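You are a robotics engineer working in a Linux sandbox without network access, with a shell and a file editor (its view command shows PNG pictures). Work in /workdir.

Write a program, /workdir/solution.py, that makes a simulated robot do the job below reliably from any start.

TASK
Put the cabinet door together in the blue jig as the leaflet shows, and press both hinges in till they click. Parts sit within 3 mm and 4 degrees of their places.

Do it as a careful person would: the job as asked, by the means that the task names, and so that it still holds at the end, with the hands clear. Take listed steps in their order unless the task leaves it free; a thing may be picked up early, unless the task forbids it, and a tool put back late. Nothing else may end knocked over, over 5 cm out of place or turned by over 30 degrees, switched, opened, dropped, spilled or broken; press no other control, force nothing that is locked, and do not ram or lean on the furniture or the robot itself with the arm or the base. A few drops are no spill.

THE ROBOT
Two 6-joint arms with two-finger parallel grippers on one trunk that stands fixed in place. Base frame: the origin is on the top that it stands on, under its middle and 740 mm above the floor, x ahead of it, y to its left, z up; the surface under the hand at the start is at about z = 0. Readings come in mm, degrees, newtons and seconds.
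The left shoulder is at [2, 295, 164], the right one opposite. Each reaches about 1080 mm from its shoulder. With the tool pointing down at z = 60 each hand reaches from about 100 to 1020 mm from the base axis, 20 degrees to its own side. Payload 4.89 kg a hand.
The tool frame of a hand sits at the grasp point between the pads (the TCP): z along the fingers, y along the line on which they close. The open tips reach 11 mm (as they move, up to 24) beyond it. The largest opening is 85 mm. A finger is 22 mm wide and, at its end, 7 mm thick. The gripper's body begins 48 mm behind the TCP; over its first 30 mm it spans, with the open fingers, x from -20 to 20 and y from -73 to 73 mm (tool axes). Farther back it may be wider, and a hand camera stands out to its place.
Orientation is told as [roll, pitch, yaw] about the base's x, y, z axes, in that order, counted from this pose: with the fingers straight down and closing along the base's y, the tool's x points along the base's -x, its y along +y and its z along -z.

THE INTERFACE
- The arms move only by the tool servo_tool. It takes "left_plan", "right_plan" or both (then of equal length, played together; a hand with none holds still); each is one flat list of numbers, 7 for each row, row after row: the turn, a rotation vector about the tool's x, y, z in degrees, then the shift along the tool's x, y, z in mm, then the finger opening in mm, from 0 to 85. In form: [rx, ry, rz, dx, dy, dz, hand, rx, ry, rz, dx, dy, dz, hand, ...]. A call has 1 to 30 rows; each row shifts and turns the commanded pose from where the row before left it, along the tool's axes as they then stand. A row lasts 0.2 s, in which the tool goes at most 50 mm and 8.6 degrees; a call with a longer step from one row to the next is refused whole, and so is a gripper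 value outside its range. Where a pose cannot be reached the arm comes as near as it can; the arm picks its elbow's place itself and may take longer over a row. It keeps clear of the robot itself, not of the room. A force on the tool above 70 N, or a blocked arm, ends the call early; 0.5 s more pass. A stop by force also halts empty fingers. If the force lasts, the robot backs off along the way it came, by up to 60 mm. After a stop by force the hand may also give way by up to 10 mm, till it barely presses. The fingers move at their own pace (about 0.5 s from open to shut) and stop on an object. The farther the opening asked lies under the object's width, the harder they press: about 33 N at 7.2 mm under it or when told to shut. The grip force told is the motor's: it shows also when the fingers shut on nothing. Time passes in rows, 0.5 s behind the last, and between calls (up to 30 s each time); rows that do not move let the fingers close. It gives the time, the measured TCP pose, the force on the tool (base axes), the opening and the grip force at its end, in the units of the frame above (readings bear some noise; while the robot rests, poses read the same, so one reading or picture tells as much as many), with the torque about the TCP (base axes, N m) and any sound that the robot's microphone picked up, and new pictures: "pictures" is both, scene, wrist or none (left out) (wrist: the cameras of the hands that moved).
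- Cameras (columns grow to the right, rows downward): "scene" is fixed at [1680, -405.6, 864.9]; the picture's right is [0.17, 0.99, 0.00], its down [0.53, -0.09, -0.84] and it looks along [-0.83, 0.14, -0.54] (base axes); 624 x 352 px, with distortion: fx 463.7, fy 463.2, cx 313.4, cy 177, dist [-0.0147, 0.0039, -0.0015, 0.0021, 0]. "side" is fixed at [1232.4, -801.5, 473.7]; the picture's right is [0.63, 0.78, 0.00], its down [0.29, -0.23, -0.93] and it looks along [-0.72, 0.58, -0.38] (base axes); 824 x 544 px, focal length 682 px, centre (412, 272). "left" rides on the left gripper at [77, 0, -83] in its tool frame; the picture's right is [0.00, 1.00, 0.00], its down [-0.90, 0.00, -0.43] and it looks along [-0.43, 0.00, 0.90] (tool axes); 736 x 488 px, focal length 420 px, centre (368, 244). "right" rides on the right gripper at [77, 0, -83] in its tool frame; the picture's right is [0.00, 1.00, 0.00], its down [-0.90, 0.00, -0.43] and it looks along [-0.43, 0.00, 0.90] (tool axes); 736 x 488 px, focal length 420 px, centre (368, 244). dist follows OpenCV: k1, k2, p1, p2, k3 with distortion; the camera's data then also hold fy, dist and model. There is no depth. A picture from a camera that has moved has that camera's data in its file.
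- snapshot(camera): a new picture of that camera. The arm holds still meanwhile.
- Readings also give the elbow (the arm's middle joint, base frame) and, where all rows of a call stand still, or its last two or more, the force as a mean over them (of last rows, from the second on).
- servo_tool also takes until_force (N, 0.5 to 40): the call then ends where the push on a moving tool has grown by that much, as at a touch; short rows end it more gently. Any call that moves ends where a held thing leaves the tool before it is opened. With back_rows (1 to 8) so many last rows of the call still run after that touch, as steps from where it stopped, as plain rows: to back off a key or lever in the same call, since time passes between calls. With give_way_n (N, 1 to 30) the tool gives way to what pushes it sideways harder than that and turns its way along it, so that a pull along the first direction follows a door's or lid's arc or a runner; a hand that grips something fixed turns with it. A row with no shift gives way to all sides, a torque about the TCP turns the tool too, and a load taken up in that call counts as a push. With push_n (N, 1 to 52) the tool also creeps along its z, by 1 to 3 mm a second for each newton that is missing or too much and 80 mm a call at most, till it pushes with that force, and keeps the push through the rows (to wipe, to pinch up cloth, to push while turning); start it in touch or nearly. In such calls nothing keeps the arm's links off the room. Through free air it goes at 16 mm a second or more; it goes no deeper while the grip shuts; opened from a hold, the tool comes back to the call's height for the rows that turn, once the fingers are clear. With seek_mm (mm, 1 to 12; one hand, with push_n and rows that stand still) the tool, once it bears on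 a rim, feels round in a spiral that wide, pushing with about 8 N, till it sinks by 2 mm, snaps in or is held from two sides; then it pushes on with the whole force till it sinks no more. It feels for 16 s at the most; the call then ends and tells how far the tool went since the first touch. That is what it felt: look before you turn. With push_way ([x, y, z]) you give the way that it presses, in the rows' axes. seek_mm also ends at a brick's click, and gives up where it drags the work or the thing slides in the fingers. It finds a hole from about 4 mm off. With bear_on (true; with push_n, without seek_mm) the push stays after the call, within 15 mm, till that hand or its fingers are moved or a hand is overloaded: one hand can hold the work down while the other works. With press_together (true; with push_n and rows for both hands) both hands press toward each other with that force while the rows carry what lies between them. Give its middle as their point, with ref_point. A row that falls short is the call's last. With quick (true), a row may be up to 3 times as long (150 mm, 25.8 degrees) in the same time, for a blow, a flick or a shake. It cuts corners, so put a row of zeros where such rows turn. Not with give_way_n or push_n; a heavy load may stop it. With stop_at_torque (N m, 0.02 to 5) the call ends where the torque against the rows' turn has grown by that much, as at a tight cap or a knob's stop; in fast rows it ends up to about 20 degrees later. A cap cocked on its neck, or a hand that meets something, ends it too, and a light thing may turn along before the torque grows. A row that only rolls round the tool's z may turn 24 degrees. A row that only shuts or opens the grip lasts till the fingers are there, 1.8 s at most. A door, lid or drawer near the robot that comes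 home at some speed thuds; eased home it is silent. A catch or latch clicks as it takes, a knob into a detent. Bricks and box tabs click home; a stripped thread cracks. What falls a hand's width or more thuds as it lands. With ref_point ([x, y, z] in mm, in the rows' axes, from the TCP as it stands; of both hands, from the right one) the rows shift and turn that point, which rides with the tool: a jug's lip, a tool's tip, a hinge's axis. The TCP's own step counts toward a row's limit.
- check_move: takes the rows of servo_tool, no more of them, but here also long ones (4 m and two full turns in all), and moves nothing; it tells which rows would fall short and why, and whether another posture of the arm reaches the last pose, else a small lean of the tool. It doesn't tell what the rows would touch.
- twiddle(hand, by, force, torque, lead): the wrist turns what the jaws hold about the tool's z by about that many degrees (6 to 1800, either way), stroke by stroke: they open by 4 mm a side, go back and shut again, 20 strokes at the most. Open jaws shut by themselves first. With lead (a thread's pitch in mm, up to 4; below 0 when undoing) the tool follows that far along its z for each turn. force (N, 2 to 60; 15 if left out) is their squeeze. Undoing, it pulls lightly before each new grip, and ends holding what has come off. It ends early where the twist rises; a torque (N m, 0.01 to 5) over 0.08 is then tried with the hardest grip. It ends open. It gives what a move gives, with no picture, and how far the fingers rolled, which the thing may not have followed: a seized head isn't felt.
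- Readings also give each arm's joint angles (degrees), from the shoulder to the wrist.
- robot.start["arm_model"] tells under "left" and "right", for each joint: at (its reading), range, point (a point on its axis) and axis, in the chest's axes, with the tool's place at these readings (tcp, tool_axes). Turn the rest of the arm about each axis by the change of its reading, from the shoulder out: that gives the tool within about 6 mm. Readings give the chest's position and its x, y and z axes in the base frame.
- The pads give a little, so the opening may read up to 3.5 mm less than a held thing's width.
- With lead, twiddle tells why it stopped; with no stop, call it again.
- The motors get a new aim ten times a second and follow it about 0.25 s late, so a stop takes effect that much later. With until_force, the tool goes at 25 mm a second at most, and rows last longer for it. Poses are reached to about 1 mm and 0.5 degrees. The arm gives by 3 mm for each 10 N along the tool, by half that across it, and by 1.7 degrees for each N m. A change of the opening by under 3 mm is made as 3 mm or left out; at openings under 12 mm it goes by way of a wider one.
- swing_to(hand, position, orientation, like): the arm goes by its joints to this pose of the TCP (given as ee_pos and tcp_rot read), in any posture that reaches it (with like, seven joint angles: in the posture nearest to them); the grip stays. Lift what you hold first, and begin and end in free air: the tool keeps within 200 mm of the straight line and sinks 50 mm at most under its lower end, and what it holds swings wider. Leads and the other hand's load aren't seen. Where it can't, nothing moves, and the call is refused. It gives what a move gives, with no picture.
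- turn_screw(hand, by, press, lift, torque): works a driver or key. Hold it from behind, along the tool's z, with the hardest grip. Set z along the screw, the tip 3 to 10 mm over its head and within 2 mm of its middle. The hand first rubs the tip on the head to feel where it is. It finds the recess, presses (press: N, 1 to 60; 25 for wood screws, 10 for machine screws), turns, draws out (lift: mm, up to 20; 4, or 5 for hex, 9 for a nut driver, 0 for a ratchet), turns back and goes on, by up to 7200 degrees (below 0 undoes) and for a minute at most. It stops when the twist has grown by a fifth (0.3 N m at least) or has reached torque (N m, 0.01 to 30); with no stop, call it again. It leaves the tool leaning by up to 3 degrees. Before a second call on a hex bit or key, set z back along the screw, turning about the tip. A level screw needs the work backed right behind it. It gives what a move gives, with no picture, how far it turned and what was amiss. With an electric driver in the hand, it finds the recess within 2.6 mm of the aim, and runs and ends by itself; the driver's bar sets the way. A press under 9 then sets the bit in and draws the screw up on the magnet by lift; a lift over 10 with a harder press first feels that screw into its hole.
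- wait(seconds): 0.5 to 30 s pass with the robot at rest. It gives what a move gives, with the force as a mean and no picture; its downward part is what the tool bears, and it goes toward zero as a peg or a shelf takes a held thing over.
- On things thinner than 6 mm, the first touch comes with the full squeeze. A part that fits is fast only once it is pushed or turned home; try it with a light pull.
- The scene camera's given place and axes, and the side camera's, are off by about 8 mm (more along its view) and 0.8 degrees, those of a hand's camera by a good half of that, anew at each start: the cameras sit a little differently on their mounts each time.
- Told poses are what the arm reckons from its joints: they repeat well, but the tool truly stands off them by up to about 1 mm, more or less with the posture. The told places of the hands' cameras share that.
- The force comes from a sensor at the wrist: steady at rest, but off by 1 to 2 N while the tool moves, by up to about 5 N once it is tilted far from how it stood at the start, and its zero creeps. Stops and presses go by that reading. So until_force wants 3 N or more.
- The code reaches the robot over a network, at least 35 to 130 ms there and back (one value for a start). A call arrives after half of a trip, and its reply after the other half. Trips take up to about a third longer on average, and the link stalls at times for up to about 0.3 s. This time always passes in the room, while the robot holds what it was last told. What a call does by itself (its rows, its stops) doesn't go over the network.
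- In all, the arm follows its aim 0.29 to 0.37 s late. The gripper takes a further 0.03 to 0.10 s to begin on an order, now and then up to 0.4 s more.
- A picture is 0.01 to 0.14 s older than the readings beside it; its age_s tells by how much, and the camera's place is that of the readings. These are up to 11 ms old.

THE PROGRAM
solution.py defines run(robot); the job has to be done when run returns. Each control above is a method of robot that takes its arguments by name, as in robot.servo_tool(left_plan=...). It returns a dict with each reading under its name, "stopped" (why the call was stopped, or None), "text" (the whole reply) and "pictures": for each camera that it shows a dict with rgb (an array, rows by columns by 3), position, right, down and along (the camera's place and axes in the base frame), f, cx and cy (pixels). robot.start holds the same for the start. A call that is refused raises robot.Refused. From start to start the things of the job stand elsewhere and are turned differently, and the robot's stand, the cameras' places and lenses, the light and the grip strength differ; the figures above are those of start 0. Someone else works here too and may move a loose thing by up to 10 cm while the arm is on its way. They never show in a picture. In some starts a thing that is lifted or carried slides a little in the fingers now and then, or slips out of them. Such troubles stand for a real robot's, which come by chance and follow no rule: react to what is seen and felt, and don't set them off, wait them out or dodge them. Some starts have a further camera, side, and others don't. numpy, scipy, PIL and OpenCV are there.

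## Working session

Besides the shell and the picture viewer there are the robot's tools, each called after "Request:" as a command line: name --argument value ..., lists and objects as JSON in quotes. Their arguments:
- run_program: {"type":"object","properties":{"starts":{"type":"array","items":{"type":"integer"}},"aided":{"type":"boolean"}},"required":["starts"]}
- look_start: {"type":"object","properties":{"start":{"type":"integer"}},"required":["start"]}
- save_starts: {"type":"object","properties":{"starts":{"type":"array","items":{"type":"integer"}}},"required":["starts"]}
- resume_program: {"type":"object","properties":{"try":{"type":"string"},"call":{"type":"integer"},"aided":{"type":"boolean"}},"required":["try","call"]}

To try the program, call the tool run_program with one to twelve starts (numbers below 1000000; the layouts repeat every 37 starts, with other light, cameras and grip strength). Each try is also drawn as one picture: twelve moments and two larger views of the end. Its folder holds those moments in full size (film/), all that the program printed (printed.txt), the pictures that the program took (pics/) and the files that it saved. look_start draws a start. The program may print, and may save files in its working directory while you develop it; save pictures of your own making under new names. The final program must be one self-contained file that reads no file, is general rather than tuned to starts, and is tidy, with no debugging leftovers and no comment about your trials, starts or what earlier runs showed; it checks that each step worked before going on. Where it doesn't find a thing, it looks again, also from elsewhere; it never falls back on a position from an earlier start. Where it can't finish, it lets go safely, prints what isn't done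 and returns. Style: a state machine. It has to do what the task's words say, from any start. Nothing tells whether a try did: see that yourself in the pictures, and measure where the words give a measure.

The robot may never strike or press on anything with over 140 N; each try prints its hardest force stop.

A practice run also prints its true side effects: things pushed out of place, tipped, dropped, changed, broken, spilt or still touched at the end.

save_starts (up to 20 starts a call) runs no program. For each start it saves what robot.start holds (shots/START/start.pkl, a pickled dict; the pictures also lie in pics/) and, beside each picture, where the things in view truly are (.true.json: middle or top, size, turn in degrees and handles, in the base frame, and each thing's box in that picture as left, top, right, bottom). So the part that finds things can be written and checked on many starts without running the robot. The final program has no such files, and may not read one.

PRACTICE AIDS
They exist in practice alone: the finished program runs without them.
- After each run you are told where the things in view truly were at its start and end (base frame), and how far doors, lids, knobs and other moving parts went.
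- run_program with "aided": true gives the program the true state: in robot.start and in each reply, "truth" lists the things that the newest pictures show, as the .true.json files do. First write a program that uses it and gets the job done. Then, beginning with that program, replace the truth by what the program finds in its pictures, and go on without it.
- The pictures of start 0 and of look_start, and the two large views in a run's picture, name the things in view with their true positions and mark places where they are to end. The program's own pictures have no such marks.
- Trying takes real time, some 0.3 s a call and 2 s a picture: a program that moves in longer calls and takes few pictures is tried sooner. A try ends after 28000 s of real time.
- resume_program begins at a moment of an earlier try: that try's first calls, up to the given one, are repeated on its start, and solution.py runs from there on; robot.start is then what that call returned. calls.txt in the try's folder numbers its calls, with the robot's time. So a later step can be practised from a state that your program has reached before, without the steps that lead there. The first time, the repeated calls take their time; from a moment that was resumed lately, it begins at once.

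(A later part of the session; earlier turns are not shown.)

Request:
run_program --starts '[0,1,2,3,4,5,6,7,8,11,13,16]' --aided true

```text
start 0: the program ran to its end; ended at 302 s after 97 calls; force stops 0; side effects: none; picture: runs/029_start0/film.png
truly, at the start (base frame, mm): plain stile middle [540.0, -182.0, 41.0], turned 135.0 degrees; tenoned rail middle [618.0, -426.0, 28.0], turned 172.0 degrees; tenoned rail middle [741.0, -455.0, 22.0], turned 85.0 degrees; door panel middle [262.0, -42.0, 74.0], turned 135.0 degrees; bored stile middle [587.0, -134.0, 41.0], turned -45.0 degrees; press-in hinge middle [394.0, 5.0, 29.0], turned -45.0 degrees; press-in hinge middle [342.0, 140.0, 22.0], turned 100.0 degrees; door leaflet middle [472.0, -601.0, 133.0], turned 131.0 degrees; door jig middle [449.0, -272.0, 119.0], turned 135.0 degrees; door kit board middle [499.0, -223.0, 17.0], turned 135.0 degrees
truly, at the end (base frame, mm): plain stile middle [522.0, -208.0, 41.0], turned 130.0 degrees; tenoned rail middle [618.0, -426.0, 28.0], turned 172.0 degrees; tenoned rail middle [741.0, -455.0, 22.0], turned 85.0 degrees; door panel middle [295.0, -25.0, 36.0], turned 112.0 degrees; bored stile middle [587.0, -135.0, 41.0], turned -45.0 degrees; press-in hinge middle [394.0, 5.0, 29.0], turned -45.0 degrees; press-in hinge middle [342.0, 141.0, 22.0], turned 101.0 degrees; door jig middle [449.0, -272.0, 119.0], turned 135.0 degrees; door kit board middle [499.0, -223.0, 17.0], turned 135.0 degrees; door leaflet middle [472.0, -601.0, 133.0], turned 131.0 degrees
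carry: dropped on purpose
line_up: the plain stile has slid too far in the fingers
carry: the plain stile slipped in the right hand

start 1: the program ran to its end; ended at 329 s after 112 calls; force stops 0; side effects: none; picture: runs/029_start1/film.png
truly, at the start (base frame, mm): plain stile middle [575.0, -146.0, 41.0], turned 135.0 degrees; tenoned rail middle [781.0, -418.0, 22.0], turned 23.0 degrees; tenoned rail middle [670.0, -366.0, 22.0], turned 139.0 degrees; door panel middle [297.0, -7.0, 74.0], turned 135.0 degrees; bored stile middle [622.0, -99.0, 41.0], turned -45.0 degrees; press-in hinge middle [404.0, 7.0, 29.0], turned 120.0 degrees; press-in hinge middle [421.0, 148.0, 22.0], turned -53.0 degrees; door leaflet middle [514.0, -565.0, 133.0], turned 129.0 degrees; door jig middle [484.0, -237.0, 119.0], turned 135.0 degrees; door kit board middle [534.0, -187.0, 17.0], turned 135.0 degrees
truly, at the end (base frame, mm): plain stile middle [575.0, -146.0, 41.0], turned 135.0 degrees; tenoned rail middle [781.0, -418.0, 22.0], turned 23.0 degrees; tenoned rail middle [670.0, -366.0, 22.0], turned 139.0 degrees; door panel middle [246.0, -51.0, 27.0], turned 136.0 degrees; bored stile middle [622.0, -99.0, 41.0], turned -45.0 degrees; press-in hinge middle [404.0, 7.0, 29.0], turned 120.0 degrees; press-in hinge middle [421.0, 148.0, 22.0], turned -53.0 degrees; door kit board middle [534.0, -187.0, 17.0], turned 135.0 degrees; door jig middle [484.0, -237.0, 119.0], turned 135.0 degrees
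carry: dropped on purpose
take: the panel has moved
survey: no free way for the right arm

start 2: the program ran to its end; ended at 785 s after 243 calls; force stops 0; side effects: none; picture: runs/029_start2/film.png
truly, at the start (base frame, mm): plain stile middle [504.0, -146.0, 41.0], turned 135.0 degrees; tenoned rail middle [731.0, -306.0, 36.0], turned -5.0 degrees; tenoned rail middle [821.0, -326.0, 22.0], turned 29.0 degrees; door panel middle [226.0, -7.0, 74.0], turned 135.0 degrees; bored stile middle [551.0, -99.0, 41.0], turned -45.0 degrees; press-in hinge middle [358.0, 40.0, 29.0], turned -45.0 degrees; press-in hinge middle [235.0, 197.0, 17.0], turned -128.0 degrees; door jig middle [414.0, -237.0, 119.0], turned 135.0 degrees; door leaflet middle [515.0, -642.0, 133.0], turned 131.0 degrees; door kit board middle [463.0, -187.0, 17.0], turned 135.0 degrees
truly, at the end (base frame, mm): plain stile middle [504.0, -146.0, 41.0], turned 135.0 degrees; tenoned rail middle [731.0, -306.0, 36.0], turned -5.0 degrees; tenoned rail middle [821.0, -326.0, 22.0], turned 29.0 degrees; door panel middle [235.0, -2.0, 124.0], turned 135.0 degrees; bored stile middle [551.0, -99.0, 41.0], turned -45.0 degrees; press-in hinge middle [358.0, 40.0, 29.0], turned -45.0 degrees; press-in hinge middle [235.0, 197.0, 17.0], turned -128.0 degrees; door leaflet middle [515.0, -642.0, 133.0], turned 131.0 degrees
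carry: dropped on purpose
carry: dropped on purpose
survey: not found: a panel
survey: not found: a panel

start 3: the program ran to its end; ended at 610 s after 176 calls; force stops 0; side effects: none; picture: runs/029_start3/film.png
truly, at the start (base frame, mm): plain stile middle [505.0, -145.0, 41.0], turned 136.0 degrees; tenoned rail middle [716.0, -427.0, 22.0], turned 80.0 degrees; tenoned rail middle [626.0, -311.0, 24.0], turned 53.0 degrees; door panel middle [226.0, -7.0, 74.0], turned 135.0 degrees; bored stile middle [551.0, -99.0, 41.0], turned -45.0 degrees; press-in hinge middle [358.0, 40.0, 29.0], turned -45.0 degrees; press-in hinge middle [220.0, 122.0, 24.0], turned 157.0 degrees; door jig middle [414.0, -237.0, 119.0], turned 135.0 degrees; door leaflet middle [473.0, -614.0, 133.0], turned 133.0 degrees; door kit board middle [463.0, -187.0, 17.0], turned 135.0 degrees
truly, at the end (base frame, mm): plain stile middle [505.0, -145.0, 41.0], turned 136.0 degrees; tenoned rail middle [716.0, -427.0, 22.0], turned 80.0 degrees; tenoned rail middle [626.0, -311.0, 24.0], turned 53.0 degrees; door panel middle [265.0, 35.0, 43.0], turned 136.0 degrees; bored stile middle [551.0, -99.0, 41.0], turned -45.0 degrees; press-in hinge middle [359.0, 41.0, 29.0], turned -45.0 degrees; press-in hinge middle [220.0, 122.0, 24.0], turned 157.0 degrees
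carry: dropped on purpose
survey: not found: a hinge
survey: not found: a hinge

start 4: the program ran to its end; ended at 582 s after 176 calls; force stops 0; side effects: none; picture: runs/029_start4/film.png
truly, at the start (base frame, mm): plain stile middle [575.0, -146.0, 41.0], turned 135.0 degrees; tenoned rail middle [713.0, -444.0, 28.0], turned -96.0 degrees; tenoned rail middle [698.0, -350.0, 22.0], turned -22.0 degrees; door panel middle [297.0, -7.0, 74.0], turned 135.0 degrees; bored stile middle [622.0, -99.0, 41.0], turned -45.0 degrees; press-in hinge middle [429.0, 40.0, 29.0], turned -45.0 degrees; press-in hinge middle [221.0, -65.0, 24.0], turned 41.0 degrees; door leaflet middle [527.0, -591.0, 133.0], turned 140.0 degrees; carton leaflet middle [296.0, -687.0, 133.0], turned -45.0 degrees; door jig middle [484.0, -237.0, 119.0], turned 135.0 degrees; door kit board middle [534.0, -187.0, 17.0], turned 135.0 degrees
truly, at the end (base frame, mm): plain stile middle [575.0, -146.0, 41.0], turned 135.0 degrees; tenoned rail middle [713.0, -444.0, 28.0], turned -96.0 degrees; tenoned rail middle [698.0, -350.0, 22.0], turned -22.0 degrees; door panel middle [247.0, -38.0, 41.0], turned 135.0 degrees; bored stile middle [622.0, -99.0, 41.0], turned -45.0 degrees; press-in hinge middle [429.0, 40.0, 29.0], turned -45.0 degrees; press-in hinge middle [222.0, -65.0, 24.0], turned 41.0 degrees; door leaflet middle [527.0, -591.0, 133.0], turned 140.0 degrees
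carry: dropped on purpose
survey: not found: a hinge
survey: not found: a hinge

start 5: the program ran to its end; ended at 813 s after 304 calls; force stops 0; side effects: door panel was dropped, not set down; picture: runs/029_start5/film.png
truly, at the start (base frame, mm): plain stile middle [653.0, -235.0, 41.0], turned 136.0 degrees; tenoned rail middle [784.0, -404.0, 22.0], turned -144.0 degrees; tenoned rail middle [794.0, -209.0, 19.0], turned 36.0 degrees; door panel middle [297.0, -7.0, 74.0], turned 135.0 degrees; bored stile middle [622.0, -99.0, 41.0], turned -45.0 degrees; press-in hinge middle [429.0, 40.0, 29.0], turned -45.0 degrees; press-in hinge middle [356.0, 159.0, 27.0], turned 38.0 degrees; door jig middle [484.0, -237.0, 119.0], turned 135.0 degrees; door kit board middle [534.0, -187.0, 17.0], turned 135.0 degrees; door leaflet middle [550.0, -610.0, 133.0], turned 134.0 degrees
truly, at the end (base frame, mm): plain stile middle [652.0, -235.0, 41.0], turned 136.0 degrees; tenoned rail middle [784.0, -404.0, 22.0], turned -144.0 degrees; tenoned rail middle [795.0, -209.0, 19.0], turned 36.0 degrees; door panel middle [298.0, -7.0, 74.0], turned 135.0 degrees; bored stile middle [622.0, -99.0, 41.0], turned -45.0 degrees; press-in hinge middle [429.0, 40.0, 29.0], turned -45.0 degrees; press-in hinge middle [356.0, 159.0, 27.0], turned 38.0 degrees; door jig middle [484.0, -237.0, 119.0], turned 135.0 degrees; door kit board middle [534.0, -187.0, 17.0], turned 135.0 degrees
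carry: dropped on purpose
carry: dropped on purpose
carry: dropped on purpose

start 6: the program ran to its end; ended at 629 s after 225 calls; force stops 0; side effects: none; picture: runs/029_start6/film.png
truly, at the start (base frame, mm): plain stile middle [575.0, -217.0, 41.0], turned 135.0 degrees; tenoned rail middle [870.0, -497.0, 22.0], turned 104.0 degrees; tenoned rail middle [701.0, -429.0, 22.0], turned -121.0 degrees; door panel middle [297.0, -78.0, 74.0], turned 135.0 degrees; bored stile middle [622.0, -170.0, 41.0], turned -45.0 degrees; press-in hinge middle [429.0, -30.0, 29.0], turned -45.0 degrees; press-in hinge middle [411.0, 87.0, 22.0], turned -44.0 degrees; door leaflet middle [500.0, -611.0, 133.0], turned 133.0 degrees; door jig middle [484.0, -307.0, 119.0], turned 135.0 degrees; door kit board middle [534.0, -258.0, 17.0], turned 135.0 degrees
truly, at the end (base frame, mm): plain stile middle [575.0, -217.0, 41.0], turned 135.0 degrees; tenoned rail middle [870.0, -497.0, 22.0], turned 104.0 degrees; tenoned rail middle [701.0, -429.0, 22.0], turned -121.0 degrees; door panel middle [316.0, -22.0, 41.0], turned 127.0 degrees; bored stile middle [622.0, -170.0, 41.0], turned -45.0 degrees; press-in hinge middle [429.0, -31.0, 29.0], turned -45.0 degrees; press-in hinge middle [411.0, 87.0, 22.0], turned -44.0 degrees; door jig middle [484.0, -307.0, 119.0], turned 135.0 degrees; door kit board middle [534.0, -258.0, 17.0], turned 135.0 degrees
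carry: dropped on purpose
carry: dropped on purpose
line_up: the panel is not made out in the hand
line_up: the panel is not made out in the hand

start 7: the program ran to its end; ended at 695 s after 259 calls; force stops 0; side effects: door panel was dropped, not set down; picture: runs/029_start7/film.png
truly, at the start (base frame, mm): plain stile middle [610.0, -181.0, 41.0], turned 135.0 degrees; tenoned rail middle [764.0, -451.0, 22.0], turned -80.0 degrees; tenoned rail middle [936.0, -410.0, 22.0], turned -29.0 degrees; door panel middle [332.0, -42.0, 74.0], turned 135.0 degrees; bored stile middle [657.0, -134.0, 41.0], turned -45.0 degrees; press-in hinge middle [524.0, 18.0, 27.0], turned -57.0 degrees; press-in hinge middle [307.0, 95.0, 21.0], turned -75.0 degrees; door leaflet middle [522.0, -581.0, 133.0], turned 139.0 degrees; door jig middle [520.0, -272.0, 119.0], turned 135.0 degrees; door kit board middle [569.0, -223.0, 17.0], turned 135.0 degrees; carton leaflet middle [332.0, -722.0, 133.0], turned -45.0 degrees
truly, at the end (base frame, mm): plain stile middle [611.0, -182.0, 41.0], turned 135.0 degrees; tenoned rail middle [764.0, -451.0, 22.0], turned -80.0 degrees; tenoned rail middle [936.0, -410.0, 22.0], turned -29.0 degrees; door panel middle [332.0, -42.0, 74.0], turned -45.0 degrees; bored stile middle [657.0, -134.0, 41.0], turned -46.0 degrees; press-in hinge middle [524.0, 18.0, 27.0], turned -57.0 degrees; press-in hinge middle [307.0, 95.0, 21.0], turned -75.0 degrees; door jig middle [520.0, -272.0, 119.0], turned 135.0 degrees; door kit board middle [569.0, -223.0, 17.0], turned 135.0 degrees
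carry: dropped on purpose
carry: dropped on purpose
carry: dropped on purpose

start 8: the program ran to its end; ended at 646 s after 203 calls; force stops 0; side effects: none; picture: runs/029_start8/film.png
truly, at the start (base frame, mm): plain stile middle [427.0, 199.0, 10.0], turned 136.0 degrees; tenoned rail middle [776.0, -205.0, 22.0], turned 36.0 degrees; tenoned rail middle [864.0, -405.0, 18.0], turned 49.0 degrees; door panel middle [262.0, 28.0, 74.0], turned 135.0 degrees; bored stile middle [587.0, -64.0, 41.0], turned -45.0 degrees; press-in hinge middle [394.0, 76.0, 29.0], turned -45.0 degrees; press-in hinge middle [229.0, 193.0, 17.0], turned -106.0 degrees; door leaflet middle [548.0, -569.0, 133.0], turned 135.0 degrees; door jig middle [449.0, -201.0, 119.0], turned 135.0 degrees; door kit board middle [499.0, -152.0, 17.0], turned 135.0 degrees
truly, at the end (base frame, mm): plain stile middle [427.0, 199.0, 10.0], turned 136.0 degrees; tenoned rail middle [776.0, -205.0, 22.0], turned 36.0 degrees; tenoned rail middle [864.0, -405.0, 17.0], turned 49.0 degrees; door panel middle [292.0, 52.0, 35.0], turned 86.0 degrees; bored stile middle [587.0, -64.0, 41.0], turned -45.0 degrees; press-in hinge middle [394.0, 76.0, 29.0], turned -45.0 degrees; press-in hinge middle [227.0, 196.0, 15.0], turned -104.0 degrees; door jig middle [449.0, -201.0, 119.0], turned 135.0 degrees; door kit board middle [499.0, -152.0, 17.0], turned 135.0 degrees; door leaflet middle [548.0, -569.0, 133.0], turned 135.0 degrees; carton leaflet middle [261.0, -651.0, 133.0], turned -45.0 degrees
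carry: dropped on purpose
take: the fingers do not close on the panel
take: the panel slipped in the left hand

start 11: the program ran to its end; ended at 421 s after 138 calls; force stops 0; side effects: door panel was dropped, not set down; picture: runs/029_start11/film.png
truly, at the start (base frame, mm): plain stile middle [646.0, -217.0, 41.0], turned 135.0 degrees; tenoned rail middle [984.0, -439.0, 22.0], turned -7.0 degrees; tenoned rail middle [756.0, -413.0, 22.0], turned -31.0 degrees; door panel middle [368.0, -78.0, 74.0], turned 135.0 degrees; bored stile middle [693.0, -170.0, 41.0], turned -45.0 degrees; press-in hinge middle [336.0, 71.0, 16.0], turned -30.0 degrees; press-in hinge middle [436.0, 33.0, 29.0], turned -45.0 degrees; door jig middle [555.0, -307.0, 119.0], turned 135.0 degrees; door kit board middle [605.0, -258.0, 17.0], turned 135.0 degrees
truly, at the end (base frame, mm): plain stile middle [344.0, -54.0, 65.0], turned -45.0 degrees; tenoned rail middle [984.0, -439.0, 22.0], turned -7.0 degrees; tenoned rail middle [756.0, -413.0, 22.0], turned -31.0 degrees; door panel middle [418.0, -112.0, 37.0], turned -142.0 degrees; bored stile middle [693.0, -170.0, 41.0], turned -45.0 degrees; press-in hinge middle [336.0, 71.0, 16.0], turned -30.0 degrees; press-in hinge middle [436.0, 33.0, 29.0], turned -45.0 degrees; door jig middle [555.0, -307.0, 119.0], turned 135.0 degrees; door kit board middle [605.0, -258.0, 17.0], turned 135.0 degrees
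carry: dropped on purpose
carry: dropped on purpose
line_up: the plain stile has slid too far in the fingers
set_aside: no place is found to put the plain stile down

start 13: the program ran to its end; ended at 420 s after 130 calls; force stops 0; side effects: none; picture: runs/029_start13/film.png
truly, at the start (base frame, mm): plain stile middle [498.0, -129.0, 41.0], turned -47.0 degrees; tenoned rail middle [540.0, -263.0, 50.0], turned -45.0 degrees; tenoned rail middle [794.0, -433.0, 25.0], turned 67.0 degrees; door panel middle [226.0, -7.0, 74.0], turned 135.0 degrees; bored stile middle [551.0, -99.0, 41.0], turned -45.0 degrees; press-in hinge middle [358.0, 40.0, 29.0], turned -45.0 degrees; press-in hinge middle [253.0, 115.0, 29.0], turned 14.0 degrees; door jig middle [414.0, -237.0, 119.0], turned 135.0 degrees; door leaflet middle [487.0, -609.0, 133.0], turned 136.0 degrees; door kit board middle [463.0, -187.0, 17.0], turned 135.0 degrees
truly, at the end (base frame, mm): plain stile middle [498.0, -129.0, 41.0], turned -47.0 degrees; tenoned rail middle [540.0, -263.0, 50.0], turned -45.0 degrees; tenoned rail middle [794.0, -433.0, 25.0], turned 67.0 degrees; door panel middle [309.0, -293.0, 20.0], turned -176.0 degrees; bored stile middle [551.0, -99.0, 41.0], turned -45.0 degrees; press-in hinge middle [358.0, 40.0, 29.0], turned -45.0 degrees; press-in hinge middle [253.0, 115.0, 29.0], turned 14.0 degrees; door jig middle [414.0, -237.0, 119.0], turned 135.0 degrees; door kit board middle [463.0, -187.0, 17.0], turned 135.0 degrees; door leaflet middle [487.0, -609.0, 133.0], turned 136.0 degrees; carton leaflet middle [226.0, -687.0, 133.0], turned -45.0 degrees
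carry: dropped on purpose
drag: no grip is found for the panel
drag: no grip is found for the panel

start 16: the program ran to its end; ended at 422 s after 147 calls; force stops 0; side effects: none; picture: runs/029_start16/film.png
truly, at the start (base frame, mm): plain stile middle [540.0, -182.0, 41.0], turned 135.0 degrees; tenoned rail middle [610.0, -329.0, 73.0], turned 133.0 degrees; tenoned rail middle [741.0, -345.0, 36.0], turned -36.0 degrees; door panel middle [262.0, -42.0, 74.0], turned 135.0 degrees; bored stile middle [587.0, -134.0, 41.0], turned -45.0 degrees; press-in hinge middle [394.0, 5.0, 29.0], turned -45.0 degrees; press-in hinge middle [200.0, -63.0, 24.0], turned -134.0 degrees; door leaflet middle [550.0, -674.0, 133.0], turned 131.0 degrees; door jig middle [449.0, -272.0, 119.0], turned 135.0 degrees; door kit board middle [499.0, -223.0, 17.0], turned 135.0 degrees; carton leaflet middle [261.0, -722.0, 133.0], turned -45.0 degrees
truly, at the end (base frame, mm): plain stile middle [540.0, -182.0, 41.0], turned 135.0 degrees; tenoned rail middle [610.0, -329.0, 73.0], turned 133.0 degrees; tenoned rail middle [741.0, -345.0, 36.0], turned -36.0 degrees; door panel middle [288.0, 12.0, 42.0], turned -51.0 degrees; bored stile middle [587.0, -134.0, 41.0], turned -45.0 degrees; press-in hinge middle [394.0, 5.0, 29.0], turned -45.0 degrees; press-in hinge middle [199.0, -62.0, 24.0], turned -136.0 degrees; door jig middle [449.0, -272.0, 119.0], turned 135.0 degrees; door kit board middle [499.0, -223.0, 17.0], turned 135.0 degrees
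carry: the panel slipped in the right hand
carry: dropped on purpose
line_up: the panel slipped in the right hand
```

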